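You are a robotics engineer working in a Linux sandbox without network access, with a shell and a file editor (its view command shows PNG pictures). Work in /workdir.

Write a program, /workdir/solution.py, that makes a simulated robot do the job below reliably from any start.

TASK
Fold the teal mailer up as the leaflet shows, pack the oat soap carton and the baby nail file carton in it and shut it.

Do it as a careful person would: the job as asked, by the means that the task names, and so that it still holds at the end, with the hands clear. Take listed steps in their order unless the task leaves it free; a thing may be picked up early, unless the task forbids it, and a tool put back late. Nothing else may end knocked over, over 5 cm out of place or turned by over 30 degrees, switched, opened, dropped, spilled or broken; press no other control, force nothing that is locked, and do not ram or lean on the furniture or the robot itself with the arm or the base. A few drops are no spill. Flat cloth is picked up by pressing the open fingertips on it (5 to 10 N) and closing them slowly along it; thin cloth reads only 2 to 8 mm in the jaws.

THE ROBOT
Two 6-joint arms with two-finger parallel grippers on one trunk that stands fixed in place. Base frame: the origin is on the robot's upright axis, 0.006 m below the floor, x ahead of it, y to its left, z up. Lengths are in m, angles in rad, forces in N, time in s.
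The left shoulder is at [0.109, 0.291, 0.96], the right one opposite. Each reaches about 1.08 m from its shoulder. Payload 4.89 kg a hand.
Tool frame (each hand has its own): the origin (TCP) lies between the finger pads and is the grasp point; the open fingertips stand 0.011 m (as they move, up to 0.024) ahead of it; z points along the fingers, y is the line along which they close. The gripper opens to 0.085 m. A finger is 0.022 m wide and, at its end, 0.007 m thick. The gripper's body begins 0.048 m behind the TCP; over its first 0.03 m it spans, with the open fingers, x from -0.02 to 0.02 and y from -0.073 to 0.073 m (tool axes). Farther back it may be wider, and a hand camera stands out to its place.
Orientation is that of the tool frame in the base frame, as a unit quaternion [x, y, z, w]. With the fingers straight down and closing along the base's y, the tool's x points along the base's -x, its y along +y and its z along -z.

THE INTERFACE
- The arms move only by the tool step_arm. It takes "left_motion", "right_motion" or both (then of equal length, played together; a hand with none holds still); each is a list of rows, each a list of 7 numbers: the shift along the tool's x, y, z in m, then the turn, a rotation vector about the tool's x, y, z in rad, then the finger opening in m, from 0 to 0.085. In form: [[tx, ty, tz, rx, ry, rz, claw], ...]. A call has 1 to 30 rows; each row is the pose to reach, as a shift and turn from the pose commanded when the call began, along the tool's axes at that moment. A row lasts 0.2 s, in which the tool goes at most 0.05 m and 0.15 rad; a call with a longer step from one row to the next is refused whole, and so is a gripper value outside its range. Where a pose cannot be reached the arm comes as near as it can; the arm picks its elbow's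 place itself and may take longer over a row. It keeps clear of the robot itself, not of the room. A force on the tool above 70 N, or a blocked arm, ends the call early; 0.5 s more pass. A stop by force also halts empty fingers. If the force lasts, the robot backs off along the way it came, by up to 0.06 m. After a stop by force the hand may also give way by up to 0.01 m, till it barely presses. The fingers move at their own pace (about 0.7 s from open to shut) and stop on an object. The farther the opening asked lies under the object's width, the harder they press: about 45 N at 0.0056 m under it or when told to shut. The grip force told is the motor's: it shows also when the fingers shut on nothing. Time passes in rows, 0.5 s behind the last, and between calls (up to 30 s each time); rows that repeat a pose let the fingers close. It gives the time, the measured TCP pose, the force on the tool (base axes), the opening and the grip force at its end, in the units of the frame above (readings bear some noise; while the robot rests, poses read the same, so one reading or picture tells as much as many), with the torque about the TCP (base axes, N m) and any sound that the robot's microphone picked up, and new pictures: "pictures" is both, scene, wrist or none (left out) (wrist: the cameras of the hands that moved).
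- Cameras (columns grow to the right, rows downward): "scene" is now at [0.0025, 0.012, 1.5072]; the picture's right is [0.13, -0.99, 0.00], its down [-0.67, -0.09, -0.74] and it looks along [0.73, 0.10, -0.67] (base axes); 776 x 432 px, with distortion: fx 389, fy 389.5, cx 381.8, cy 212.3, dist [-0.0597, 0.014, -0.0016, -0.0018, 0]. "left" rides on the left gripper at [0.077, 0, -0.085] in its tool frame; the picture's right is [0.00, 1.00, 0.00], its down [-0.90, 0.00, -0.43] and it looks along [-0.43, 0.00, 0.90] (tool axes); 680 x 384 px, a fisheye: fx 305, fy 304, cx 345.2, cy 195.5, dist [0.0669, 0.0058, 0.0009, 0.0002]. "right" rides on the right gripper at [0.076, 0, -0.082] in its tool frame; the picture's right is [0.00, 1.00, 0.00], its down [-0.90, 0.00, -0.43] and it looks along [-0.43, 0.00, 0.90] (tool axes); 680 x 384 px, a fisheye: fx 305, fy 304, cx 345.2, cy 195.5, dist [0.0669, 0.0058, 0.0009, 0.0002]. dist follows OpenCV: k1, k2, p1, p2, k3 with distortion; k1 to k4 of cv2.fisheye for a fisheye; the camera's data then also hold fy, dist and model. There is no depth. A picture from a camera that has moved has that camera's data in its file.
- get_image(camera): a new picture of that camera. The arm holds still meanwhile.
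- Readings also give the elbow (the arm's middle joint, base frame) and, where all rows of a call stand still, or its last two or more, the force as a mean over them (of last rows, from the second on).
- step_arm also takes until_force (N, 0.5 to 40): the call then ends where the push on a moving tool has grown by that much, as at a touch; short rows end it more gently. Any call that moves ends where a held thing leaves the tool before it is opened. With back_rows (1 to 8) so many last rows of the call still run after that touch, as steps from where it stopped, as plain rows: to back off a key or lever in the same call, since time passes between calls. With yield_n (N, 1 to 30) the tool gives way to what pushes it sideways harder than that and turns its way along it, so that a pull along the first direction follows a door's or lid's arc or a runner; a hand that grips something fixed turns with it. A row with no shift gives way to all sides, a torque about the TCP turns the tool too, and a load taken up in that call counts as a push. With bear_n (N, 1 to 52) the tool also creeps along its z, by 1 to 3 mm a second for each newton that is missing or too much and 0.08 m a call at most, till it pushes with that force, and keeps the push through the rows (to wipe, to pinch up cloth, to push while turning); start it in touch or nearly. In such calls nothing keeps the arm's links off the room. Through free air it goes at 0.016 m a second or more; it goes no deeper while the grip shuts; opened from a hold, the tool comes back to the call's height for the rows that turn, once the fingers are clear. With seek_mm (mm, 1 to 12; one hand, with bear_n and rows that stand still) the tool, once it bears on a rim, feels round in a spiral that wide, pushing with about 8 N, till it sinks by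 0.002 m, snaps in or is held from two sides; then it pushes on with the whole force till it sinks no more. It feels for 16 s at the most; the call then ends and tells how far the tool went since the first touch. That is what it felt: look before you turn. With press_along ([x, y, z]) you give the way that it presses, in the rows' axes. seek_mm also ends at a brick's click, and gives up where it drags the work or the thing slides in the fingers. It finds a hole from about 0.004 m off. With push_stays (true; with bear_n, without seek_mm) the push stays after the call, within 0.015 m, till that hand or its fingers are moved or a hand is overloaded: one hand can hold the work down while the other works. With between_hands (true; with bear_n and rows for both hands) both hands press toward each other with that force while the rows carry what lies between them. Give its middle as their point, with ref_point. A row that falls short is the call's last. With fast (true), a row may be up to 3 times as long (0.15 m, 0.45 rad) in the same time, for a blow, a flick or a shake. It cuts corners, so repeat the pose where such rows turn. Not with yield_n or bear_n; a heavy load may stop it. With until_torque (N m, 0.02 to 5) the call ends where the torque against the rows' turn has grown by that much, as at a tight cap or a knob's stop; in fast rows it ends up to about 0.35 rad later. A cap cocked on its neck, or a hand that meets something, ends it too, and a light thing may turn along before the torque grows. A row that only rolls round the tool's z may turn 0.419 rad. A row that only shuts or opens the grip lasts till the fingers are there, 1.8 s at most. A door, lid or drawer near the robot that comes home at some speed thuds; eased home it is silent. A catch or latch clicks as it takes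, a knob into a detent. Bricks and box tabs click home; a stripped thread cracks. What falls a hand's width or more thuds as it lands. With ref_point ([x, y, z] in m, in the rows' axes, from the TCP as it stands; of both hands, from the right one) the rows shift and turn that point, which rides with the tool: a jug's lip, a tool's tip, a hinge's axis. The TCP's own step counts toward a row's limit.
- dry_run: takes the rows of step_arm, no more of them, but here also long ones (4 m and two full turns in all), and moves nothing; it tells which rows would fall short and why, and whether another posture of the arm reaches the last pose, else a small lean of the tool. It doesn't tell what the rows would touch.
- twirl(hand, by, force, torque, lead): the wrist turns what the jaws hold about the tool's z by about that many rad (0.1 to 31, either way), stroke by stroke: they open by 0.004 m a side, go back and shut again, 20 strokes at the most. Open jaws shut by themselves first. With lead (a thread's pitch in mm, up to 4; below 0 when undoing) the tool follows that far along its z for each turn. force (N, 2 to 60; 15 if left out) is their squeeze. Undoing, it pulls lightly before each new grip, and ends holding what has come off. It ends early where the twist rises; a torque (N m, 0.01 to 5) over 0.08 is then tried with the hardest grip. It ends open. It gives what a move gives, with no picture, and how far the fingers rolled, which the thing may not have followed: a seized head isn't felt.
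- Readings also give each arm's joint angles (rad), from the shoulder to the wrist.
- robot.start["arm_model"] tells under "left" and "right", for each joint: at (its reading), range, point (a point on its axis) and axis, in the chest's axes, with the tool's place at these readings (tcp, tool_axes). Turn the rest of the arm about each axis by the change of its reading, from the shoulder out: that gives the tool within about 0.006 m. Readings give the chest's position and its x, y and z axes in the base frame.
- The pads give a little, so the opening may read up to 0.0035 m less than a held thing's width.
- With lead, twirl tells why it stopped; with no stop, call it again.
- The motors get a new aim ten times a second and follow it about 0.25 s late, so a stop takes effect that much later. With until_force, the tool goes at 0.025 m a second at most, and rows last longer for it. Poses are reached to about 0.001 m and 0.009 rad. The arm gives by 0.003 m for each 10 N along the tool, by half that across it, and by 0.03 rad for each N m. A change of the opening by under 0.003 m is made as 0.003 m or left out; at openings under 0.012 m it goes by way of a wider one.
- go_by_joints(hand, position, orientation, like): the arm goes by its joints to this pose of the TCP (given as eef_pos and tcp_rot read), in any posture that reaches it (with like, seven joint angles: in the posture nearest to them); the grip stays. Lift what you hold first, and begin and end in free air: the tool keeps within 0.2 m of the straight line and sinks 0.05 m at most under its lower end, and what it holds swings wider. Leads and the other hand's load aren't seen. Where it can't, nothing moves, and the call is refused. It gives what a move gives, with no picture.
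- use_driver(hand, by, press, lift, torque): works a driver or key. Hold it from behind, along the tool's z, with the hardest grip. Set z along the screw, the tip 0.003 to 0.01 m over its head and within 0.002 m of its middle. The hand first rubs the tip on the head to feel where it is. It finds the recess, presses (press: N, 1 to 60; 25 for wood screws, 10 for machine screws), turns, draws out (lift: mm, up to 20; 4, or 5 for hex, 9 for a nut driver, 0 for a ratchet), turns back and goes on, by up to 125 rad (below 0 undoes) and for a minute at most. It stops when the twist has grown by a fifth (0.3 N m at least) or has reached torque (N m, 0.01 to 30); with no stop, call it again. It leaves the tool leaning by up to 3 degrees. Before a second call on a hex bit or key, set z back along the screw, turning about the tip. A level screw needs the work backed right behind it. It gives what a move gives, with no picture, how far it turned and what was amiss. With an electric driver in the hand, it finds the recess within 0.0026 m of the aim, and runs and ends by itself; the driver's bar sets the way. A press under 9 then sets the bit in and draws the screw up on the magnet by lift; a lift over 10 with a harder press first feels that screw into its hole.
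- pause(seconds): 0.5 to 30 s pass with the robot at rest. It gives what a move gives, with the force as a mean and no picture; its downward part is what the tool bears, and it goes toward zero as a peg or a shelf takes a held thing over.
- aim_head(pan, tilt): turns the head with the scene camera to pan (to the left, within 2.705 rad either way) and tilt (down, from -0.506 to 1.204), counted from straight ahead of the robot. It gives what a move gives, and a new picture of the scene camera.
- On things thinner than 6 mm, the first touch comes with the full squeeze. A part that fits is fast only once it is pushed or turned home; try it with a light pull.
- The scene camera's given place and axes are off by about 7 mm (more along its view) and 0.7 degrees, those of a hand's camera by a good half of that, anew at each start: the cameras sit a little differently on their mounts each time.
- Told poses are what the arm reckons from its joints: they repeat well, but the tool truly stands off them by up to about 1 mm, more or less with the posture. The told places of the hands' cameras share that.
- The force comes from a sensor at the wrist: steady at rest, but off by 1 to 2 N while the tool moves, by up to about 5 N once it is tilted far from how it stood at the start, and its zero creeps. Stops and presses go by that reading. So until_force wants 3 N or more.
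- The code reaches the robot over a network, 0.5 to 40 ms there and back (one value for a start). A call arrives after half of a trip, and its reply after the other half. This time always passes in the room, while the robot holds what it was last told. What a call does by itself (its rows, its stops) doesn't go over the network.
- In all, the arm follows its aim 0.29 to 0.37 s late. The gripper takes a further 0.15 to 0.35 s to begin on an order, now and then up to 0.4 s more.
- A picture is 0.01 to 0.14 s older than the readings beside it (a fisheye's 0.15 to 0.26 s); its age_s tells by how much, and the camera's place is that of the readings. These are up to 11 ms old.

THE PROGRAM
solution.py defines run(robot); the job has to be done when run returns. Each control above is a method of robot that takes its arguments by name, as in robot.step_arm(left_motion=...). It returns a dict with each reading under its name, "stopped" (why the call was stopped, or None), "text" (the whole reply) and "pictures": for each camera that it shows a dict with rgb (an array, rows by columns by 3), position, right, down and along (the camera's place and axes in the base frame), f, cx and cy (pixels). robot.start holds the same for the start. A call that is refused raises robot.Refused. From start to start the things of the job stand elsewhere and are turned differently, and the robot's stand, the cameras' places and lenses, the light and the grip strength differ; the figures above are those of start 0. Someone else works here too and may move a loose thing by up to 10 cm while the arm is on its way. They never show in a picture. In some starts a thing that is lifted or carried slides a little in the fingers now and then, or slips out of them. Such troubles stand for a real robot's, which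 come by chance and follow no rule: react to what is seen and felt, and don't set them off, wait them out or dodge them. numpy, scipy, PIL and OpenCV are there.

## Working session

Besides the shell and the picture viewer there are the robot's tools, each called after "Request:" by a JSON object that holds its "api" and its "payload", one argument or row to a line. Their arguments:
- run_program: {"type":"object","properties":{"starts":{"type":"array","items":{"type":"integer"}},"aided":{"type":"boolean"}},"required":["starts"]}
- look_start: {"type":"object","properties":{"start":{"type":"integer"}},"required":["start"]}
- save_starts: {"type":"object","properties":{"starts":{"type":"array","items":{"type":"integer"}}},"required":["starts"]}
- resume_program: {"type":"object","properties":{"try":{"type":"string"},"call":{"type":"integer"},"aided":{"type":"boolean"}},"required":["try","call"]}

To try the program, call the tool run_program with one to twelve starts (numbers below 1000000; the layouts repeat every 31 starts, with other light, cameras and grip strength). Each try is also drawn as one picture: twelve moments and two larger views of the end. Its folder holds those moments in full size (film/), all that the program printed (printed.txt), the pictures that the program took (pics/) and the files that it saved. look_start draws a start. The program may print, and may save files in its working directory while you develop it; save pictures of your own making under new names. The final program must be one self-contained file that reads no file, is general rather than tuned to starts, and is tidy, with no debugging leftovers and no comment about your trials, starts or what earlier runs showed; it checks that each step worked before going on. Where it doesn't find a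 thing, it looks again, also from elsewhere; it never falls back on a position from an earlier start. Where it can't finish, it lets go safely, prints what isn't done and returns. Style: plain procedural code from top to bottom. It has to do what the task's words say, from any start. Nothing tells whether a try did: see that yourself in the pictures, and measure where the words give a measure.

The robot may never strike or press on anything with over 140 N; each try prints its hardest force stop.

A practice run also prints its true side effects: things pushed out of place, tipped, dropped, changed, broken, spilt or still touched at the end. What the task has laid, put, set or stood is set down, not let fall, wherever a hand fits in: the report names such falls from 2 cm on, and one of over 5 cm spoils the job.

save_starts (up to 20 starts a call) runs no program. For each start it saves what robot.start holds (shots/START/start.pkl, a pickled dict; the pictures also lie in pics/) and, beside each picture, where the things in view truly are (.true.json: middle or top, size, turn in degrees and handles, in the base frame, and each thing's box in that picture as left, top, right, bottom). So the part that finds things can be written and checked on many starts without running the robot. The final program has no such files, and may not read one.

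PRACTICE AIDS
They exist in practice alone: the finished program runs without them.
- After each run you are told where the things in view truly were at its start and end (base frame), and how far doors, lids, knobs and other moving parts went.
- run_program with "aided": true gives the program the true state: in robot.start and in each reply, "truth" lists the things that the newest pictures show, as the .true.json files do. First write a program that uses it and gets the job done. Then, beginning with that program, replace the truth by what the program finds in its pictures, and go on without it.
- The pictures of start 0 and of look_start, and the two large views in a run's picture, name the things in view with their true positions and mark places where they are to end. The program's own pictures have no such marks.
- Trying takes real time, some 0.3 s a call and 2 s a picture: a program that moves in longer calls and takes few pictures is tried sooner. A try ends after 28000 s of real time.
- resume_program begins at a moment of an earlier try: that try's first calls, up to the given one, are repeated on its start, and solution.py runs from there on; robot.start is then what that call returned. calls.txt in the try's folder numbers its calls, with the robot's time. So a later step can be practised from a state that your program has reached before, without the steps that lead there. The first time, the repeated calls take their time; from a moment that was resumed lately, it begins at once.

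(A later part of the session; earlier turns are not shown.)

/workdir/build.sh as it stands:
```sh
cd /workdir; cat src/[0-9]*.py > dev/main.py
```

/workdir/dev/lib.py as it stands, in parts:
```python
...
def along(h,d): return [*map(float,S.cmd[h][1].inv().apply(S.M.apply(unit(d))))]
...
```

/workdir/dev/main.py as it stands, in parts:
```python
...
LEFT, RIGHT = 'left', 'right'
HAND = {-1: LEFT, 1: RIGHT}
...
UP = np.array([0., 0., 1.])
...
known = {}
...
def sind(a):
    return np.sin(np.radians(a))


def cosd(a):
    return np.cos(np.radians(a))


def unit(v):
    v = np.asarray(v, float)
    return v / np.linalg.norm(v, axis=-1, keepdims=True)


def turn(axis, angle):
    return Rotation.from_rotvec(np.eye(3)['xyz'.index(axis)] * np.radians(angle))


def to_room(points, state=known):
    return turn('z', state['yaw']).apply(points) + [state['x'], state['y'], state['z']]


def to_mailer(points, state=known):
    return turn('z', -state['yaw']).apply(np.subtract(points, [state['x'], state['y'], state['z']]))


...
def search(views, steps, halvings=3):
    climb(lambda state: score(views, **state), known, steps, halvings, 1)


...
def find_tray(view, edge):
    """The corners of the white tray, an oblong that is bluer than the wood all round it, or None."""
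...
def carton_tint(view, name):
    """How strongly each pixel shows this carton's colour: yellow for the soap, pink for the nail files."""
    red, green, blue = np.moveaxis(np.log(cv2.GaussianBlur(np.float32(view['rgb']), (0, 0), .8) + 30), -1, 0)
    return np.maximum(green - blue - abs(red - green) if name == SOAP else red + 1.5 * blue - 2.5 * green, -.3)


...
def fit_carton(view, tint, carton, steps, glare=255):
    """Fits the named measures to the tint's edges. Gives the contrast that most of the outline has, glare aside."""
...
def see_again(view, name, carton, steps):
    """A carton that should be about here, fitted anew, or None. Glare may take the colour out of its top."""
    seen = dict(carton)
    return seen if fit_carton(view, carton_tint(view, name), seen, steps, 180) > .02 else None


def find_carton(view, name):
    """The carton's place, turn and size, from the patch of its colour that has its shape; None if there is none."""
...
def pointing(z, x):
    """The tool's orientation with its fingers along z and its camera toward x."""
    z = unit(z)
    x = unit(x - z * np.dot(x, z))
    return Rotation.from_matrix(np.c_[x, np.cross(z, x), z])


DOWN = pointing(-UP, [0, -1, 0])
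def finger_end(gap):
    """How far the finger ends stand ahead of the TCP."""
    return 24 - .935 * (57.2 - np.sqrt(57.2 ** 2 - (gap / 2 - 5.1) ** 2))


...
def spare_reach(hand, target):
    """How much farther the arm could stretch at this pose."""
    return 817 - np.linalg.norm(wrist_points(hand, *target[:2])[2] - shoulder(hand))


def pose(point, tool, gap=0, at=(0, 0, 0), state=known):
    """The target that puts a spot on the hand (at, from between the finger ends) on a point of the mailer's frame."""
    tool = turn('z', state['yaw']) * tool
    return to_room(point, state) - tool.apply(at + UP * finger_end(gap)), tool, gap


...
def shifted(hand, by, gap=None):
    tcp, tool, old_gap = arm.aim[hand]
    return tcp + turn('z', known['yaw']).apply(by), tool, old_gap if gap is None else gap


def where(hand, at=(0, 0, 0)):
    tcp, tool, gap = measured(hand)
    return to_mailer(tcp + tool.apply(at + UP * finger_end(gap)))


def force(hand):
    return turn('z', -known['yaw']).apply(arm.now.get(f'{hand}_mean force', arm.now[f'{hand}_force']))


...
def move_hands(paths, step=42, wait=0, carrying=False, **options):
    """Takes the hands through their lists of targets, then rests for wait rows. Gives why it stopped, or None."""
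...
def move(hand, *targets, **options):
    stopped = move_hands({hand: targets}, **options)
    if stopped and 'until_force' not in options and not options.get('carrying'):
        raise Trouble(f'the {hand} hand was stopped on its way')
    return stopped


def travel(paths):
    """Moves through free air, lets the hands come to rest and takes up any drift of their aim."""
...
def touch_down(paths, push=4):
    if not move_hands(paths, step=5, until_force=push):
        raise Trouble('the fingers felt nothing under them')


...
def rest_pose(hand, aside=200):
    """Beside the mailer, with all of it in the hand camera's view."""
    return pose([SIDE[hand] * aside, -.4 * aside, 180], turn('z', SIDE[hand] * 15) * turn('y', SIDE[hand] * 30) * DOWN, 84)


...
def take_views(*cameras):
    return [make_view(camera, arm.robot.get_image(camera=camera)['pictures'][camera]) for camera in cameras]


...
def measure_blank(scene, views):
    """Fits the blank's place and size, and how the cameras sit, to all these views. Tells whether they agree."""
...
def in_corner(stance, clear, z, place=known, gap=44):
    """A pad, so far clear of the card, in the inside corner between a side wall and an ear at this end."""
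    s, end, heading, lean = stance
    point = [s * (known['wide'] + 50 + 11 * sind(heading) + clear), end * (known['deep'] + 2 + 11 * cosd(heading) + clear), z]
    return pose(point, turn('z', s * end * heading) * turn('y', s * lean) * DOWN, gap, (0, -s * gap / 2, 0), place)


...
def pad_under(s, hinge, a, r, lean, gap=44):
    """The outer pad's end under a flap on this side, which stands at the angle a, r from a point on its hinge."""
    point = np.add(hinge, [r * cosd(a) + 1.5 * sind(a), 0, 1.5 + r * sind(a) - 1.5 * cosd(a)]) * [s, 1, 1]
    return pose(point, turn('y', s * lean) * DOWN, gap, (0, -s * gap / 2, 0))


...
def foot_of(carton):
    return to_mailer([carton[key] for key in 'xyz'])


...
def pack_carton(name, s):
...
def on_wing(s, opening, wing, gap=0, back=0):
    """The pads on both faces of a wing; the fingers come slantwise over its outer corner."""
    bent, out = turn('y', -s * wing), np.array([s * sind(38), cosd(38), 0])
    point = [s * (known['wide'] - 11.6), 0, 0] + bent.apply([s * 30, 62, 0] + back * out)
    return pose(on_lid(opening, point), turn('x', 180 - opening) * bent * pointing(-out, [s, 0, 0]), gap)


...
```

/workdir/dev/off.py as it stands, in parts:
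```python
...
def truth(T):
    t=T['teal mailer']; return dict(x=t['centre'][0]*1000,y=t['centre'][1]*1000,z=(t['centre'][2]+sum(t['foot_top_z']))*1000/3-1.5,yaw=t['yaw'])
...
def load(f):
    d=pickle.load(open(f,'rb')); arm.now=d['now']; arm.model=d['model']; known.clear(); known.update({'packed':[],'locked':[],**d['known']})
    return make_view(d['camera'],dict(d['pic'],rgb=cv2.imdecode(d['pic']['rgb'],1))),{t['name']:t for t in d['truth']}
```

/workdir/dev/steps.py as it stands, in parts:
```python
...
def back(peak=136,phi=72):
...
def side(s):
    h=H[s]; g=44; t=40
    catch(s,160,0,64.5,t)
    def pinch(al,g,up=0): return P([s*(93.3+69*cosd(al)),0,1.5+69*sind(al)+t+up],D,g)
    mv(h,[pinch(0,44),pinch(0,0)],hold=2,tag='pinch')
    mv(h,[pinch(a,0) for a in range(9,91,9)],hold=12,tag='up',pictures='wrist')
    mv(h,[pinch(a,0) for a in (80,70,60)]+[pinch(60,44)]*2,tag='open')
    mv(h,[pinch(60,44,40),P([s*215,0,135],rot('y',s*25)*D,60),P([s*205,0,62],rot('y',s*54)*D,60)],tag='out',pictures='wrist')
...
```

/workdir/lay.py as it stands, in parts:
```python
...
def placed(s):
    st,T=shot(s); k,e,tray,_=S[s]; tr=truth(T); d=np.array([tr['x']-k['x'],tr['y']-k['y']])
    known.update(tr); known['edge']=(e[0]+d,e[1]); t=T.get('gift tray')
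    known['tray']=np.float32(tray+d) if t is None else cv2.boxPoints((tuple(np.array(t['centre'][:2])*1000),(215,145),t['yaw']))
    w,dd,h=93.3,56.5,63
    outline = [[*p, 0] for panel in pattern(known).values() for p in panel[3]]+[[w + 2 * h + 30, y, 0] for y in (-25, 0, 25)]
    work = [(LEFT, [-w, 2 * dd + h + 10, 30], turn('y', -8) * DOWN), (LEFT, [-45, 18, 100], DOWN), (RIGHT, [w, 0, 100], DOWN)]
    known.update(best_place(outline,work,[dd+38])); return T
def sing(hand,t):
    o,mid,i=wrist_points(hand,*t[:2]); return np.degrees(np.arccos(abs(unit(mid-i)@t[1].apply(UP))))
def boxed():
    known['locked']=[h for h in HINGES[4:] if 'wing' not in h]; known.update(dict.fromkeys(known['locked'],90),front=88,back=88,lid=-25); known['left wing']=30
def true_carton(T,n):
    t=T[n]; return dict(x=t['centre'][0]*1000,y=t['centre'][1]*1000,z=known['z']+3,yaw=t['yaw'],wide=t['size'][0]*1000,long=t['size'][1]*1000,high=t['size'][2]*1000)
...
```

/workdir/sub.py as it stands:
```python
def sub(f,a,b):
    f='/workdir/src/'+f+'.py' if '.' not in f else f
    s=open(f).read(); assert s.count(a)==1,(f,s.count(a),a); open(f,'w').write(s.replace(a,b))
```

View /workdir/a.png

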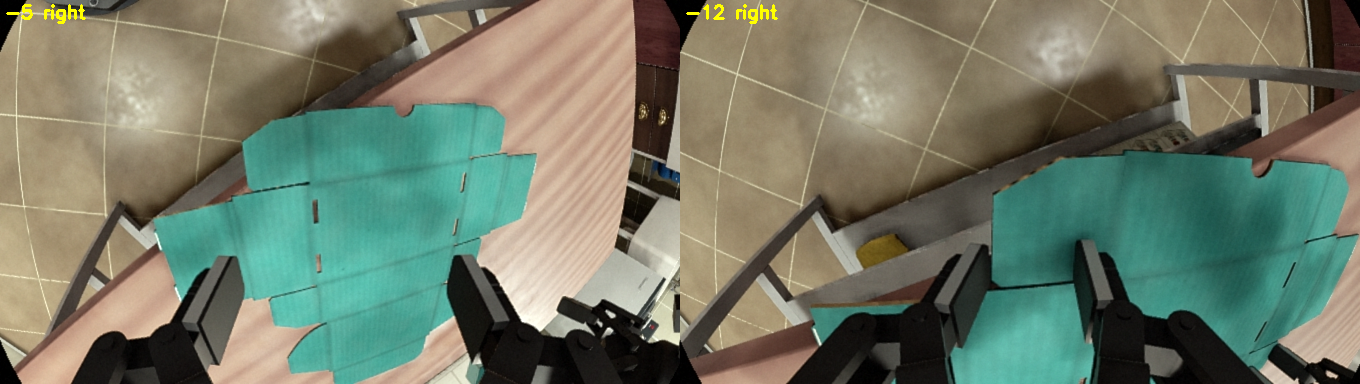

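```bash
cd /workdir && cat > t4.py <<'E'
import re,glob,sys
for f in sorted(glob.glob(f'runs/{sys.argv[1]}*/log.txt')):
    L=open(f).read().split('\n'); print(f[5:16])
    for i,l in enumerate(L):
        if 'get_under_flap' in l and 'STOP' in l:
            o=[]
            for k in L[i:i+7]:
                g=re.search(r'[lr]\[(\S+) (\S+) +(\S+?) *\] F\[(\S+) (\S+) +(\S+?) *\]',k)
                if g: o.append(f"z{g[3]}/F{abs(float(g[4])):.0f}"+''.join(' '+x for x in re.findall(r'\b(?:lw|li|ri|lt|rt)=\S+',k)))
            print('   ',' | '.join(o))
E
python t4.py '05[35]'
```

```text
053_start0/
    z5.4/F0 | z5.9/F5 | z6.2/F8 | z14.6/F6 lw=8 | z25./F9 lw=18 | z35.4/F11 lw=30 | z49.1/F11 lw=46
    z5.5/F0 | z5.3/F2 | z5.4/F7 | z15.7/F10 li=5 lt=4 | z28.5/F11 li=10 lt=9 | z41./F11 li=17 lt=14 | z56.3/F10 li=38 lt=10
    z4.7/F1 | z5.3/F3 | z4.8/F8 | z14.6/F9 ri=4 rt=4 | z28.6/F9 ri=10 rt=10 | z41./F9 ri=18 rt=14 | z56.7/F8 ri=42 rt=10
053_start10
    z6.6/F0 | z7.3/F6 | z6.8/F8 | z15.3/F7 lw=8 | z26.5/F9 lw=19 | z37./F10 lw=31 | z50.5/F10 lw=47
    z6.4/F0 | z6.3/F5 | z6.7/F10 | z16.4/F11 li=4 lt=4 | z30.5/F9 li=10 lt=10 | z43./F12 li=18 lt=14 | z58.7/F9 li=40 lt=10
    z5.7/F0 | z5.9/F6 | z5.6/F9 | z15.5/F11 ri=4 rt=4 | z28.9/F11 ri=10 rt=10 | z42.3/F11 ri=18 rt=14 | z57.7/F11 ri=41 rt=9
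053_start18
    z3.9/F0 | z4.3/F4 | z4.7/F7 | z12.9/F8 lw=8 | z23.7/F9 lw=18 | z34.1/F10 lw=30 | z46.9/F10 lw=45
    z3.9/F1 | z4.1/F5 | z4./F9 | z15.1/F8 li=5 lt=4 | z27.6/F10 li=10 lt=10 | z40.5/F12 li=18 lt=14 | z56.3/F10 li=39 lt=10
    z4.3/F1 | z4.2/F6 | z4.3/F8 | z15.1/F8 ri=5 rt=5 | z27.6/F8 ri=10 rt=10 | z39.8/F11 ri=17 rt=14 | z56./F7 ri=41 rt=11
053_start27
    z5.1/F0 | z5.2/F6 | z5.5/F8 | z13./F9 lw=7 | z24.8/F9 lw=20 | z34.2/F10 lw=29 | z49.2/F11 lw=47
    z5.2/F0 | z5.2/F4 | z5.1/F9 | z14.9/F11 li=4 lt=4 | z28.3/F10 li=10 lt=10 | z40.6/F12 li=18 lt=14 | z57.1/F11 li=40 lt=9
    z5.1/F1 | z5.1/F9 | z5.1/F10 | z15.8/F12 ri=5 rt=5 | z29.5/F10 ri=11 rt=10 | z42.4/F12 ri=19 rt=14 | z58.2/F8 ri=42 rt=11
053_start28
    z4.9/F0 | z5.3/F4 | z5.4/F6 | z13.1/F7 lw=7 | z24./F9 lw=18 | z34.3/F9 lw=29 | z47.5/F11 lw=45
    z4.7/F0 | z5./F5 | z4.9/F9 | z15.1/F9 li=4 lt=4 | z28.9/F12 li=11 lt=10 | z40.3/F12 li=17 lt=14 | z57.2/F10 li=40 lt=10
    z4.7/F1 | z4.7/F8 | z4.6/F10 | z13.9/F10 ri=4 rt=4 | z28.4/F8 ri=10 rt=10 | z41.4/F10 ri=18 rt=14 | z57.1/F8 ri=43 rt=10
053_start5/
    z4.4/F1 | z4.4/F4 | z5./F6 | z13.6/F7 lw=9 | z24.3/F8 lw=19 | z35.2/F11 lw=31 | z47.8/F10 lw=46
    z4.6/F0 | z4.6/F4 | z4.4/F10 | z15.2/F9 li=5 lt=4 | z27.9/F10 li=10 lt=10 | z40.8/F13 li=18 lt=13 | z56.3/F9 li=39 lt=10
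    z4.6/F0 | z4.6/F8 | z4.6/F10 | z14.9/F9 ri=5 rt=5 | z28.1/F10 ri=10 rt=10 | z40.8/F11 ri=18 rt=14 | z56.8/F8 ri=42 rt=11
055_start0/
    z5./F0 | z5.6/F5 | z5.8/F7 | z14.3/F7 lw=8 | z25.2/F8 lw=19 | z35.2/F9 lw=30 | z48.6/F10 lw=46
    z4.9/F0 | z5./F3 | z4.9/F9 | z15.2/F12 li=4 lt=4 | z28.9/F10 li=10 lt=10 | z41.1/F11 li=17 lt=14 | z56.9/F10 li=40 lt=9
    z4.6/F2 | z4.5/F4 | z4.6/F8 | z14.5/F8 ri=4 rt=4 | z28.5/F10 ri=11 rt=10 | z40.5/F8 ri=17 rt=14 | z56.3/F7 ri=40 rt=11
055_start16
    z4.5/F0 | z4.6/F4 | z5./F8 | z13.5/F8 lw=8 | z24./F9 lw=18 | z34.1/F10 lw=29 | z47.7/F11 lw=46
    z4.4/F0 | z4.5/F4 | z4.5/F10 | z14.5/F9 li=4 lt=4 | z28./F10 li=10 lt=10 | z40.1/F11 li=18 lt=14 | z55.8/F10 li=40 lt=9
    z4.6/F1 | z4.5/F6 | z4.4/F9 | z14.4/F10 ri=4 rt=4 | z28.3/F10 ri=10 rt=10 | z40.9/F10 ri=18 rt=14 | z57./F10 ri=41 rt=9
055_start2/
    z5.4/F0 | z5.5/F3 | z6.1/F6 | z13.4/F5 lw=7 | z23.3/F0 lw=-0 | z35.1/F0 | z70.4/F1
    z5.1/F1 | z5.5/F5 | z6.1/F8 | z13.7/F6 lw=8 | z22.4/F0 lw=-0 | z35.4/F0 | z71./F1
    z5.2/F0 | z5.5/F4 | z6.1/F8 | z13.3/F0 | z20.9/F0 | z71.3/F1
    z5.2/F0 | z5.5/F4 | z5.9/F7 | z13.4/F0 | z20.8/F0 | z71.4/F1
055_start27
    z4.6/F0 | z5./F4 | z5.1/F8 | z12.6/F8 lw=7 | z24.6/F10 lw=19 | z34.3/F11 lw=30 | z48.7/F11 lw=47
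    z4.7/F0 | z4.8/F3 | z4.7/F8 | z14.2/F10 li=4 lt=4 | z27.9/F11 li=10 lt=9 | z40.1/F10 li=17 lt=14 | z56.6/F10 li=40 lt=9
    z5.1/F0 | z4.7/F8 | z4.7/F10 | z15.4/F10 ri=5 rt=5 | z28.6/F11 ri=11 rt=10 | z41.6/F12 ri=19 rt=14 | z57.2/F8 ri=42 rt=10
055_start28
055_start30
    z4./F0 | z4.2/F5 | z4.1/F8 | z13./F10 lw=9 | z23.6/F9 lw=19 | z34.2/F10 lw=30 | z48.8/F10 lw=48
    z3.9/F0 | z3.8/F4 | z4.6/F9 | z14.3/F10 li=5 lt=4 | z27.2/F11 li=10 lt=9 | z39.9/F12 li=17 lt=14 | z55.8/F10 li=40 lt=9
    z4.3/F1 | z4./F5 | z4./F7 | z14.2/F8 ri=5 rt=5 | z27.5/F12 ri=11 rt=10 | z39.7/F12 ri=18 rt=14 | z56.3/F7 ri=42 rt=11
055_start44
    z3.4/F0 | z3.1/F4 | z3.7/F7 | z11.9/F7 lw=8 | z24.1/F11 lw=20 | z33.4/F11 lw=30 | z47./F10 lw=46
    z3.4/F0 | z3.3/F2 | z3.3/F9 | z14.1/F10 li=5 lt=4 | z26.8/F11 li=10 lt=10 | z38.7/F13 li=18 lt=13 | z54.4/F10 li=38 lt=10
    z3.4/F0 | z3.6/F6 | z3.5/F10 | z13.3/F9 ri=5 rt=4 | z27.2/F11 ri=11 rt=10 | z39.5/F13 ri=19 rt=13 | z55.8/F8 ri=43 rt=10
055_start5/
    z4.2/F0 | z4.6/F4 | z4.9/F7 | z13.6/F7 lw=9 | z24.2/F10 lw=19 | z34./F10 lw=29 | z47.7/F9 lw=45
    z4.7/F0 | z4.7/F5 | z4.5/F10 | z14.8/F10 li=5 lt=4 | z28.4/F11 li=11 lt=10 | z40.8/F11 li=18 lt=14 | z56.1/F10 li=39 lt=10
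    z4.3/F0 | z4.4/F7 | z4.3/F10 | z14.9/F10 ri=5 rt=4 | z27.8/F11 ri=10 rt=9 | z41.3/F10 ri=18 rt=14 | z57.4/F10 ri=41 rt=9
```

```bash
cd /workdir && cat > t3.py <<'E'
from sub import sub
sub('60_fold','''    for push in (11, 14, 17, 20, None):''','''    for push in (11, 11, 14, 17, None):''')
sub('60_fold','''        touch_down({hand: [(tcp - 10 * UP, tool, gap)]})
        pivot, idle, r = hinge + where(hand, (0, -s * gap / 2, 0)) * UP, force(hand), length - 3.5
        for angles in ((0,), (0,), (0, .7, 1.4, 2.2, 3, 4.5, 6.5, 9), (12, 15, 18, 21), (25, 29, 33), (39, 45, 51)):
            move(hand, *[pad_under(s, pivot, a, r - a / 20, 8 + a / 4) for a in angles], step=42 if any(angles) else 3)
            felt = (force(hand) - idle) @ [s * cosd(angles[-1]), 0, sind(angles[-1])]
            r -= np.clip((push - felt) / 3, -3, 3.5)
            if felt < 2 and any(angles):
                break
''','''        idle, r = force(hand), length - 3.5
        touch_down(hand, (tcp - 10 * UP, tool, gap))
        pivot = hinge + (where(hand, (0, -s * gap / 2, 0)) - 1.5) * UP
        for angles in ((0,), (0,), (0, .7, 1.4, 2.2, 3, 4.5, 6.5, 9), (12, 15, 18, 21), (25, 29, 33), (39, 45, 52)):
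            move(hand, *[pad_under(s, pivot, a, r - a / 25, 8 + a / 4) for a in angles], step=42 if any(angles) else 3)
            felt = (force(hand) - idle) @ [s * cosd(angles[-1]), 0, sind(angles[-1])]
            r -= np.clip((push - felt) / 3, -3, 3.5)
            if not any(angles):
                pivot[2] += np.clip(((force(hand) - idle)[2] - 3) / 3.3, -1.2, 1.2)
            elif felt < 2:
                break
''')
sub('40_motion','''def touch_down(paths, push=4):
    if not move_hands(paths, step=5, until_force=push):''','''def touch_down(hand, target):
    if not move(hand, target, step=5, until_force=4):''')
sub('40_motion',"touch_down({hand: [pose([*spot, -8], tool, gap)]})","touch_down(hand, pose([*spot, -8], tool, gap))")
sub('60_fold',"touch_down({RIGHT: [pose([x, 0, h - 12], tool, 84)]})","touch_down(RIGHT, pose([x, 0, h - 12], tool, 84))")
sub('50_place',"touch_down({hand: [in_corner(stance, 12, -20)]})","touch_down(hand, in_corner(stance, 12, -20))")
sub('50_place','''    return 10 * max(0, 15 - spare) + lean + heading / 6''','''    tcp, tool, gap = in_corner(stance, 12, 0)
    inward = from_edge(tcp + tool.apply([0, -s * gap / 2, finger_end(gap)]))
    return 10 * max(0, 15 - spare) + 3 * max(0, 25 - inward) + lean + heading / 6''')
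sub('50_place','''def along_edge(''','''def from_edge(point):
    """How far in from the table's near edge a point of the room lies."""
    return (point[:2] - known['edge'][0]) @ known['edge'][1]


def along_edge(''')
sub('50_place','''    point, way = known['edge']
    here = np.array([known['x'], known['y']])
    x, y = here + way * (inward - (here - point) @ way)''','''    way, here = known['edge'][1], np.array([known['x'], known['y']])
    x, y = here + way * (inward - from_edge(here))''')
sub('50_place','''        if measure_blank(scene, views) and abs(goal['yaw'] - known['yaw']) < 5:
            point, way = known['edge']
            if abs(([known['x'], known['y']] - point) @ way - known['deep'] - 38) < 9:
                return
''','''        if (measure_blank(scene, views) and abs(goal['yaw'] - known['yaw']) < 5
                and abs(from_edge(to_room([0, 0, 0])) - known['deep'] - 38) < 9):
            return
''')
E
python t3.py; sh build.sh; cat > t1.py <<'E'
from lay import *
for s in range(31):
    T=placed(s); goal={k:known[k] for k in ('x','y','z','yaw')}; known.update(truth(T))
    cages = [{hand: min(((q, q * end, heading, lean) for heading in (0, 45, 90) for lean in range(8, 45, 4)), key=corner_cost) for q, hand in HAND.items()} for end in (-1, 1)]
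    cage = min(cages, key=lambda cage: sum(map(corner_cost, cage.values())))
    def inw(c,p,cl): t,tool,g=in_corner(c,cl,0,p); return round(from_edge(t+tool.apply([0,-c[0]*22,finger_end(44)])))
    print(s,*[(c[1:],inw(c,known,12),inw(c,goal,0)) for c in cage.values()],'turn %.0f'%(goal['yaw']-known['yaw']),end=' || ' if s%2==0 else '\n')
E
python t1.py; grep -n "lw=1[0-9][0-9]\|lw=[5-9][0-9]" runs/055_start5/log.txt | cut -c1-200 | head -5;  grep -n "lw=" runs/055_start16/log.txt | cut -c1-160 | head -16
```

```text
0 ((-1, 0, 8), 172, 46) ((1, 0, 8), 152, 143) turn 23 || 1 ((-1, 0, 8), 143, 6) ((1, 0, 8), 129, 183) turn 38
2 ((1, 0, 8), 118, 164) ((-1, 0, 8), 122, 25) turn -28 || 3 ((-1, 0, 8), 149, 25) ((1, 0, 8), 131, 164) turn 30
4 ((1, 0, 8), 181, 164) ((-1, 0, 8), 63, 25) turn -8 || 5 ((1, 0, 8), 110, 174) ((-1, 0, 8), 170, 15) turn -42
6 ((-1, 0, 8), 64, 6) ((1, 0, 8), 144, 183) turn 22 || 7 ((1, 0, 8), 224, 164) ((-1, 0, 8), 92, 25) turn -6
8 ((1, 0, 8), 103, 164) ((-1, 0, 8), 145, 25) turn -34 || 9 ((1, 0, 8), 196, 164) ((-1, 0, 8), 64, 25) turn -6
10 ((1, 0, 8), 194, 183) ((-1, 0, 8), 106, 6) turn -21 || 11 ((1, 0, 8), 216, 143) ((-1, 0, 8), 92, 46) turn 1
12 ((-1, 0, 8), 120, 6) ((1, 0, 8), 176, 183) turn 26 || 13 ((-1, 0, 8), 73, 35) ((1, 0, 12), 179, 154) turn 6
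14 ((1, 0, 8), 323, 164) ((-1, 0, 8), 29, 25) turn 29 || 15 ((-1, 0, 8), 171, 25) ((1, 0, 8), 117, 164) turn 36
16 ((1, 0, 8), 186, 164) ((-1, 0, 8), 170, 25) turn -25 || 17 ((1, 0, 8), 234, 164) ((-1, 0, 8), 50, 25) turn 4
18 ((1, 0, 8), 184, 174) ((-1, 0, 8), 124, 15) turn -22 || 19 ((-1, 0, 8), 183, 25) ((1, 0, 8), 153, 164) turn 32
20 ((-1, 0, 8), 97, 25) ((1, 0, 8), 159, 164) turn 18 || 21 ((1, 0, 8), 181, 154) ((-1, 0, 8), 87, 35) turn -8
22 ((1, 0, 8), 126, 143) ((-1, 0, 8), 138, 46) turn -22 || 23 ((1, 0, 8), 140, 154) ((-1, 0, 8), 88, 35) turn -15
24 ((1, 0, 8), 103, 164) ((-1, 0, 8), 169, 25) turn -38 || 25 ((1, 0, 8), 132, 164) ((-1, 0, 8), 76, 25) turn -18
26 ((1, 0, 8), 126, 164) ((-1, 45, 8), 202, 28) turn -39 || 27 ((1, 0, 8), 156, 164) ((-1, 45, 12), 155, 28) turn -26
28 ((-1, 0, 8), 128, 25) ((1, 0, 8), 120, 164) turn 29 || 29 ((1, 0, 8), 127, 164) ((-1, 0, 8), 101, 25) turn -24
30 ((1, 0, 8), 323, 183) ((-1, 0, 8), 21, 6) turn 24 || 31:43 fold_back_wall:855 l[-91.6 185.4 19.9] F[3.1 1.7 0.9] g2.9/73.6 lw=59
108:135 roll_side:987 l[-94.5 0.4 90.4] F[-2.6 3.6 0.9] g60.7/0.1 M[-0. 0. 1.6 -0.6 1. ] li=25 lt=4 lo=87 lfe=89 lbe=89 lw=112
109:136 roll_inner_wall:971 l[-79.5 0.6 80.7] F[-3. 2.5 1.8] g60.7/0.1 M[0.3 1. 1.6 -0.6 0. ] lt=9 li=33 lo=90 lw=140
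110:137 roll_inner_wall:971 l[-76. 0.4 72.6] F[-0.5 3. 4.2] g60.7/1.5 M[0.3 1. 0.6 -0.6 0. ] lt=12 li=45 lw=152
111:138 roll_inner_wall:971 l[-74.8 0.5 63.9] F[0.5 2.3 4. ] g58.0/1.8 li=62 lw=160
22:33 get_under_flap:828 l[-110.4 187.6 13.5] F[-8.1 5. -0.4] g44.8/4.3 M[0.4 0.5 0.1 -0.9 0. ] lw=8
23:34 get_under_flap:828 l[-107. 188.3 24. ] F[-9.3 5.6 1.2] g44.8/4.3 M[0.6 1.5 0.1 -0.9 0. ] lw=18
24:35 get_under_flap:828 l[-103. 188.5 34.1] F[-10.4 7.6 3.4] g44.8/6.0 lw=29
25:36 get_under_flap:828 l[-94. 188.7 47.7] F[-11.4 6.6 8.9] g44.8/5.8 lw=46
26:37 get_under_flap:833 l[-106. 185.8 63.9] F[-0.1 0.4 0.5] g44.4/0.0 lw=21
31:43 fold_back_wall:855 l[-91.5 185.2 20. ] F[2.3 1.4 1.2] g2.8/75.5 lw=60
34:46 fold_back_wall:860 l[-94.5 87. 131. ] F[0. -2.5 -2.9] g50.0/0.1 M[-1. -0. 0.1 -0.4 0. ] lw=36 back=79 lid=-25
38:50 withdraw:633 r[200.2 -80.1 179.8] F[0.5 -1.1 0.5] g84.0/0.2 lw=33
109:135 roll_side:987 l[-94.5 0.4 90.5] F[-3.2 1.7 0.7] g59.6/0.7 M[0.2 -0.2 2.1 -0.3 1. ] li=28 lt=5 lo=85 lbe=89 lfe=89 lw=112
110:136 roll_inner_wall:971 l[-79.3 0.1 80.5] F[-3.8 2.6 0.8] g60.1/0.9 M[1.1 -0.5 0.1 -0.3 0. ] lt=8 li=34 rbe=84 lo=90 lw=139
111:137 roll_inner_wall:971 l[-76.1 0.6 73.4] F[-0.3 1.8 3.7] g60.1/2.1 M[0.2 -0.2 0.1 -0.3 0. ] lt=12 li=47 lw=150
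112:138 roll_inner_wall:971 l[-75.1 0.7 64.5] F[-1. 2.2 2.4] g60.1/0.9 li=63 lo=87 lw=153
113:139 roll_inner_wall:971 l[-75.1 0.5 57.9] F[-1.3 1.5 1.5] g52.8/0.1 M[1.1 -0.5 0.1 -0.3 0. ] li=80 lw=111
114:140 roll_inner_wall:971 l[-75.7 0.4 53.9] F[-0.7 1.2 2.2] g48.0/0.7 li=90 lw=85
119:145 roll_inner_wall:971 l[-84. 0.4 36.8] F[1. 0.7 2.8] g23.7/0.7 M[-0.8 0.1 0.1 -0.3 0. ] lt=10 li=140 lo=90 lw=83
120:146 roll_inner_wall:971 l[-88.1 0.4 35.9] F[-0.1 -1.5 4. ] g18.8/16.3 M[-3. -0.3 0.1 -0.3 0. ] lt=22 li=136 rbe=80 rfe=79 lw=87
```

```bash
cd /workdir && for r in 055_start5 055_start16 055_start27 055_start0 055_start30 055_start44 053_start5 053_start18 053_start10; do echo $r $(sed -n '/== walls/,/seat_side/p' runs/$r/log.txt | grep -o "back=[-0-9]*\|lid=[-0-9]*\|lw=[0-9]*\|square_walls.*STOP\|roll_side" | sed 's/square.*/SQ/' | sed -n '8,$p' | tr '\n' ' '); done; grep -A14 "== flaps" runs/055_start5/log.txt | sed 's/soap\[[^]]*\]//; s/file\[[^]]*\]//' | cut -c1-150; grep -A5 -B1 draw_nearer runs/055_start0/log.txt | cut -c1-170 | head -12
```

```text
055_start5 lid=-56 lw=35 lid=-24 back=79 back=68 lw=31 back=63 SQ back=70 back=74 back=78 back=82 back=85 back=88 back=91 lid=-26 roll_side roll_side lw=112 lw=140 lw=152 lw=160 lw=156 lw=97 lw=87 roll_side lw=107 lw=105 back=88 roll_side back=84 lw=96 lw=87
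055_start16 lid=-57 lw=36 back=79 lid=-25 back=68 lw=33 back=63 SQ back=61 back=67 back=71 back=76 back=79 back=83 back=86 back=89 back=92 lid=-27 roll_side roll_side lw=112 lw=139 lw=150 lw=153 lw=111 lw=85 lw=83 lw=87 roll_side lw=106 roll_side roll_side lw=104 roll_side back=84 lw=83
055_start27 lid=-58 lw=36 back=79 lid=-25 back=69 lw=33 back=65 lid=-27 SQ back=73 back=75 back=80 back=83 back=88 roll_side roll_side lw=26 roll_side back=91 roll_side back=84
055_start0 lid=-58 lw=36 lid=-25 back=79 back=69 lw=32 back=63 SQ back=65 back=72 lid=-27 back=78 back=81 back=86 back=89 back=91 roll_side roll_side lw=19 lw=23 lw=27 lw=30 roll_side lid=-33 roll_side back=85
055_start30 lid=-58 lw=35 back=79 lid=-24 back=70 lw=32 back=63 lid=-26 SQ back=66 back=72 back=77 back=81 back=84 back=87 back=90 roll_side roll_side lw=25 roll_side roll_side back=84
055_start44 lid=-56 lw=37 back=77 lid=-24 back=68 lw=33 back=63 SQ lid=-26 back=68 back=72 back=77 back=81 back=85 back=89 roll_side roll_side lw=25 roll_side roll_side back=85
053_start5 lid=-58 lw=35 lid=-24 back=79 back=68 lw=31 back=63 SQ lid=-26 back=70 back=74 back=79 back=83 back=86 back=89 back=91 roll_side roll_side lw=18 lw=20 lw=22 lw=26 lw=29 roll_side roll_side back=85
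053_start18 lid=-58 lw=35 back=79 lid=-24 back=69 lid=-26 lw=31 back=62 SQ back=65 back=69 back=74 back=77 back=82 back=86 back=89 back=92 roll_side roll_side lw=110 lw=136 lw=148 lw=103 lw=81 back=89 lw=88 roll_side lw=106 lw=103 lid=-31 roll_side back=86 lw=81
053_start10 lid=-61 lw=34 lid=-26 back=81 back=71 lw=31 back=64 SQ back=68 back=73 back=78 lid=-28 back=82 back=85 back=89 back=92 back=90 back=92 roll_side roll_side lw=19 lw=22 back=90 roll_side roll_side back=84
== flaps @285 t=515 real=849
288 TRACK 0.07 M[-0.7 0.4 0.6 0.1 0. ]
289 pinch_wing:1272 l[-87.8 51.4 201.8] F[-0.1 1.6 0.6] g64.0/0.1 
291 TRACK 0.06 M[-1.1 -0.8 0.6 -0.4 0. ]
292 pinch_wing:1274 l[-84.2 63.9 133.2] F[-1.1 0.4 0.2] g2.9/74.1 M[0.2 -0.1 0.6 -0.4 0. ]
293 swing_lid:1293 l[-83.6 27.5 127.2] F[-2.4 1.5 3.5] g2.9/74.3 M[1.3 3.7 0.6 1.6 0. ]   lw=85 lid=-1 back=91
294 pinch_wing:1272 r[153.5 42.1 181.1] F[0.1 0.8 0.5] g64.3/0.0 
296 TRACK 0.04 M[0.5 -0.2 0.6 0.3 0. ]
297 pinch_wing:1274 r[110.2 51. 125.8] F[-1.1 0.1 0. ] g2.9/74.0 M[1.8 0.4 0.6 0.3 0. ] rw=12
298 let_wing_go:1286 l[-91.2 -17.6 181.7] F[-2.1 1.2 1.8] g13.9/0.2 M[0.5 2.9 0.6 -1.7 0. ] 
299 fold_tuck_flap:1306 l[57.1 82. 218. ] F[0.6 1.2 -0.1] g0.0/63.9 M[0.1 5.1 0.6 -2.7 0. ] rw=10
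300 fold_tuck_flap:1307 l[56.5 12.7 150.8] F[-1. 0.2 3.2] g0.0/64.2 M[-1.5 6.7 0.6 -3.7 0. ]   tuck=127
301 fold_tuck_flap:1307 l[56.5 12.7 150.8] F[-1.2 -0.1 2.6] g0.0/64.3 
302 fold_tuck_flap:1308 l[-170.2 29.7 235. ] F[-0.4 1. 0.1] g64.3/0.1 M[-4.4 10.8 0.6 -5.7 0. ]   rw=6 tuck=73
304 TRACK 0.13 M[-1.5 -0.2 0.6 0.4 0. ] front 103/89
FIND right oat [229. 229.2] w44.0 [1.3 1.1 0.8 -3. -1.5]
258 draw_nearer:1151 r[212.4 270.3 35.7] F[-1.1 1.6 2.4] g0.0/36.1 
259 draw_nearer:1152 r[255.4 165.6 19.6] F[-1.1 0.2 3.2] g0.0/36.5 soap[272.1 123.3 14.6 -68.3 0. ] gift[272.2 124.3 5.6 -68.3 0. ]
260 draw_nearer:1153 r[255.3 165.4 68.8] F[-0.9 0.2 2.6] g0.0/35.7 
261 look_for:1088 r[270.9 120.8 154.4] F[-0.8 0.2 1.6] g84.0/0.1 
FIND right oat [272. 124.] w45.0 [1.6 0.2 0.1 -2. -1. ]
263 reach_round:1159 r[260. 119.2 141.1] F[-0.6 -0.2 0.9] g67.2/0.0 
FIND right oat [273.1 122.3] w46.0 [0. -1. 0.3 -1. -2.8]
265 reach_round:1159 r[267.8 119.9 65.6] F[-1. 0.8 0.5] g67.2/0.1 
```

```bash
cd /workdir && cat > t3.py <<'E'
from sub import sub
sub('60_fold',"peak, tilt, wing = 136, 72, 60","peak, tilt, wing = 136, 63, 53")
sub('60_fold',"np.linspace((peak, tilt), (80, 55), 9)], *[carry(80, 55, 50, 26)] * 2)","np.linspace((peak, tilt), (80, 50), 9)], *[carry(80, 50, 50, 26)] * 2)")
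sub('60_fold',"carry(80, 55, 50, 85)","carry(80, 50, 50, 85)")
sub('60_fold',"{'back': 66, 'lid': -25, 'left wing': 30}","{'back': 66, 'lid': -30, 'left wing': 27}")
sub('70_pack','''    """Slides a carton that is too far off to be grasped along the tray, with shut fingers that lean over its far side.

    They rise as they go; bearing down on the carton they would drag the tray along."""''','''    """Slides a carton that is too far off to be grasped along the tray, with shut fingers that lean over its far side."""''')
sub('70_pack','''    travel({RIGHT: [shifted(RIGHT, 50 * UP)]})

''','''    travel({RIGHT: [shifted(RIGHT, 50 * UP)]})
    known['tray drawn'] = True


def push_tray_back():
    """The light tray comes part of the way with a carton that is drawn along it; spread fingers push it back."""
    for _ in range(2):
        travel({RIGHT: [shifted(RIGHT, UP * max(0, 90 - where(RIGHT)[2])), rest_pose(RIGHT, 430)]})
        tray = find_tray(*take_views('scene'), known['edge'])
        if tray is None or not 18 < np.linalg.norm((tray - known['tray']).mean(0)) < 220:
            return
        here, home = (to_mailer([*corners.mean(0), known['z'] + 4]) for corners in (tray, known['tray']))
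        way = unit(home - here)
        rim = min(r for r in range(140) if cv2.pointPolygonTest(tray, to_room(here - r * way)[:2].tolist(), False) < 0)
        start, tool = here - (rim + 30) * way, pointing(-UP, -way)
        travel({RIGHT: [pose(start + z * UP, tool, 50) for z in (90, 25)]})
        move(RIGHT, pose(start, tool, 50), pose(home - (rim + 8) * way, tool, 50), until_force=6)
        travel({RIGHT: [shifted(RIGHT, 12 * UP - 8 * way), shifted(RIGHT, 90 * UP - 20 * way)]})

''')
sub('70_pack',"[shifted(RIGHT, UP * max(0, 90 - where(RIGHT)[2])), rest_pose(RIGHT, 430)]","[rest_pose(RIGHT, 430)]")
sub('70_pack','''        pack_carton(name, s)
    withdraw''','''        pack_carton(name, s)
    if known.get('tray drawn'):
        push_tray_back()
    withdraw''')
sub('50_place',"[2] - .3\n","[2] - .9\n")
E
python t3.py; sh build.sh; cat > t1.py <<'E'
from lay import *
o=[]
for s in range(31):
    T=placed(s); w,d,h=93.3,56.5,63; r=[]
    for tilt,wing,rel in ((72,60,55),(63,53,50)):
        def carry(wall, lid, gap=0, depth=22):
            spot = [11.6 - w - depth * cosd(wing), 66.5, depth * sind(wing)]
            point = [0, d, 1.5] + turn('x', wall).apply([0, h, 0]) + turn('x', lid).apply(spot)
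            return pose(point, turn('x', lid) * turn('y', wing - 90) * DOWN, gap)
        r.append(round(min(sing(LEFT,carry(a, tilt * sind(a * 90 / 136))) for a in np.linspace(0,136,9))))
    boxed(); o.append((s,*r,round(spare_reach(LEFT,on_wing(-1,130,26,64,70)))))
print(o)
E
python t1.py; grep -B3 -A3 "SLID None" runs/055_start27/log.txt runs/055_start44/log.txt | cut -c1-150 | sed 's/runs.055_start//; s/.log.txt//'
```

```text
[(0, 45, 37, 46), (1, 60, 50, -4), (2, 41, 35, 66), (3, 60, 53, 108), (4, 39, 33, 138), (5, 34, 29, 201), (6, 54, 45, 41), (7, 56, 46, 137), (8, 43, 35, 170), (9, 43, 36, 107), (10, 44, 37, 31), (11, 58, 48, 50), (12, 58, 48, 24), (13, 41, 34, 91), (14, 60, 51, 137), (15, 42, 34, 186), (16, 45, 36, 215), (17, 60, 51, 123), (18, 41, 34, 118), (19, 60, 49, 174), (20, 51, 43, 71), (21, 54, 44, 80), (22, 49, 41, 13), (23, 57, 47, 81), (24, 54, 45, 113), (25, 54, 44, 175), (26, 60, 51, 91), (27, 60, 53, 81), (28, 55, 46, 79), (29, 41, 34, 119), (30, 30, 27, 86)]
27-230 reach_round:1159 r[317.9 161.4 63.3] F[1.8 -0.2 0.6] g68.3/0.1 
27-FIND right oat [316.3 190.3] w47.8 [7.5 2.2 1.2 0.8 6.2]
27-232 reach_round:1165 r[315.9 191.3 15.8] F[1.5 -0.8 0.7] g71.1/0.1 
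27:SLID None
27-234 lift_off:625 r[316. 191.6 45.4] F[1.7 -1. 0.2] g71.1/0.1 
27-235 withdraw:633 r[200. -79.5 180. ] F[0. 0.6 -0.3] g84.3/0.1 
27-236 look_for:1088 r[277.6 114.9 154. ] F[1.9 0. 0.7] g84.3/0.1 
--
44-265 reach_round:1159 r[343.6 198.7 60.9] F[-2. 0.6 -1.4] g74.1/0.0 
44-FIND right oat [323.1 213.2] w49.8 [-2.1 -3.2 0.6 -1.2 -12.5]
44-267 reach_round:1165 r[322. 213.6 16.7] F[-1.6 0.6 -1.3] g71.4/0.0 
44:SLID None
44-269 lift_off:625 r[322.1 213.8 45.1] F[-1.8 0.3 -1.9] g71.4/0.1 
44-270 withdraw:633 r[199.3 -79.9 179.4] F[-0.5 0.2 -1.3] g83.9/0.0 
44-271 look_for:1088 r[315.9 118.9 153.9] F[-0.5 0.9 -1. ] g83.9/0.0 
```

```bash
cd /workdir && cat > t5.py <<'E'
from lay import *
import re
for d in sorted(glob.glob('runs/05[35]*')):
    L=open(d+'/log.txt').read().split('\n'); cnt=0
    for i,l in enumerate(L):
        if l.startswith('SLID') and 'reach_round' in L[i-1] and cnt<3:
            cnt+=1; n=int(L[i-1].split()[0]); name=SOAP if ' oat' in L[i-2] else FILES
            fs=[f for f in sorted(glob.glob(d+'/v*.pkl')) if int(f[-7:-4])<=n+1][-3:]
            def err(c): return c and to_mailer([c['x'],c['y'],0],t)[:2].round(1).tolist()+[round((c['yaw']-t['yaw']+90)%180-90,1),round(c['wide']-t['wide'],1),round(c['long']-t['long'])]
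            v,T=load(fs[0]); t=true_carton(T,name); a=find_carton(v,name)
            if not a: print(d,n,'first None'); continue
            v,_=load(fs[1]); b=see_again(v,name,a,dict(x=4,y=4,yaw=6,wide=4))
            v,_=load(fs[2]); c=b and dict(b); q=b and fit_carton(v,carton_tint(v,name),c,dict(x=4,y=4,z=4),180)
            print(d[5:],name[:3],np.array(err(a)),np.array(err(b)),b and '%.2f'%q,b and foot_of(c)-foot_of(b))
E
python t5.py
```

```text
053_start0 bab [ 0.5  2.2  0.4 -0.5  0. ] [ 0.   3.   0.4 -0.5  0. ] 0.19 [-0.5 -0.2  1. ]
053_start10 bab [ 1.1  0.7 -1.2 -0.5 -2. ] [ 1.1  0.7 -0.8 -0.5 -2. ] 0.21 [ 0.   0.5 -1. ]
053_start10 oat [ 1.7  0.9 -1.1 -1.2 -3. ] [ 1.2  0.2 -0.7 -1.  -3. ] 0.13 [ 0.2 -0.  -0.2]
053_start18 oat [-0.4 -0.5  0.2 -0.8 -2. ] [-0.6 -0.4  0.2 -0.8 -2. ] 0.20 [-0.2  0.5  0. ]
053_start18 bab [ 0.3 -1.2 -0.1 -0.5  0. ] [ 0.3 -2.1  0.2 -0.2  0. ] 0.29 [0.  0.2 0.2]
053_start27 oat [-0.7 -3.8  0.3 -0.5  0. ] [-0.3 -3.4  1.   0.2  0. ] 0.16 [-0.2 -0.7  0.8]
053_start27 oat [-0.4 -4.6  0.3 -0.5  2. ] [-0.2 -4.7  0.7  0.5  2. ] 0.13 [-0.2 -0.7  1.2]
053_start27 oat [-0.3 -2.6  0.4 -0.5 -2. ] [-0.  -2.7  0.8  0.5 -2. ] 0.15 [-0.1 -0.2  0.5]
053_start28 oat [ 0.4  0.8 -0.3 -0.5 -1. ] [-0.1  0.   0.4 -0.2 -1. ] 0.11 [-0.  -0.2  1.2]
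053_start28 bab [ 0.4  1.8  0.2 -0.5 -2. ] [-0.1  1.5  0.2 -0.5 -2. ] 0.18 [ 0.5 -0.1  0.8]
053_start5 oat [ 0.1  0.6  0.  -0.5 -3. ] [-0.1  0.   0.  -0.5 -3. ] 0.15 [-0.1 -0.2  0.8]
053_start5 bab [ 0.2  0.6 -0.2  0.   0. ] [0.2 0.6 0.2 0.  0. ] 0.27 [-0.1 -0.2  1.5]
055_start0 bab [ 0.5  3.4  0.3 -0.2  0. ] [ 0.1  3.1  0.3 -0.5  0. ] 0.19 [-0.7  0.   1.5]
055_start0 oat [ 0.4  0.9  0.3 -1.  -3. ] [ 0.4  0.4  0.3 -0.5 -3. ] 0.30 [0.  0.2 0.2]
055_start16 bab [-0.5 -0.9 -0.1 -0.5 -1. ] [-0.9 -0.3 -0.1 -0.8 -1. ] 0.17 [-0.5  0.1  0. ]
055_start16 oat [-0.8 -0.7 -0.3 -1.5 -2. ] [-0.7 -0.   0.1 -1.5 -2. ] 0.10 [ 0.1 -0.6  1.5]
055_start27 oat [-0.7 -5.2  0.6 -0.5  2. ] [-0.5 -5.5  1.   0.8  2. ] 0.09 [ 0.  -0.8  1. ]
055_start27 oat [-0.6 -5.   0.9 -0.5  2. ] [-0.6 -5.   0.9  0.5  2. ] 0.17 [ 0.2 -1.1  1.5]
055_start27 bab [-0.6 -4.   0.5 -0.2  0. ] [-0.9 -4.2  0.5  0.5  0. ] 0.33 [-0.1 -0.2  0.5]
055_start30 bab [ 0.5  0.2  0.3 -0.8 -2. ] [ 0.1  0.3  0.3 -1.  -2. ] 0.23 [-0.3 -0.2  0.2]
055_start30 oat [ 0.6 -0.5 -0.2 -0.5 -2. ] [ 0.2 -0.8  0.2 -0.2 -2. ] 0.23 [-0.1 -0.7  0.2]
055_start44 bab [ 0.5  1.9  0.2 -1.  -2. ] [ 0.2  1.4  0.2 -1.  -2. ] 0.19 [-0.2  0.3  0. ]
055_start44 oat [ 0.2 -1.8  0.6 -0.2 -4. ] [ 0.6 -0.8  0.2 -1.  -4. ] 0.08 [-0.2  0.1 -0.5]
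055_start44 oat [ 0.3 -0.6  0.1 -0.5 -4. ] [ 0.5 -1.1  0.4 -1.  -4. ] 0.08 [ 0.1 -0.5 -0.5]
055_start5 oat [ 0.2  1.  -0.4 -0.5 -3. ] [-0.2 -0.1 -0.  -0.2 -3. ] 0.15 [-0.1 -0.5  0.8]
055_start5 bab [-0.1  0.3 -0.3  0.   0. ] [-0.3  0.1  0.1  0.   0. ] 0.32 [ 0.1 -0.5  1.5]
```

```bash
cd /workdir && python - <<'E'
from sub import sub
sub('70_pack','''        seen = find_carton(view, name) or see_again(''','''        seen = (back > 100 and find_carton(view, name)) or see_again(''')
E
sh build.sh
```

```text
(no output)
```

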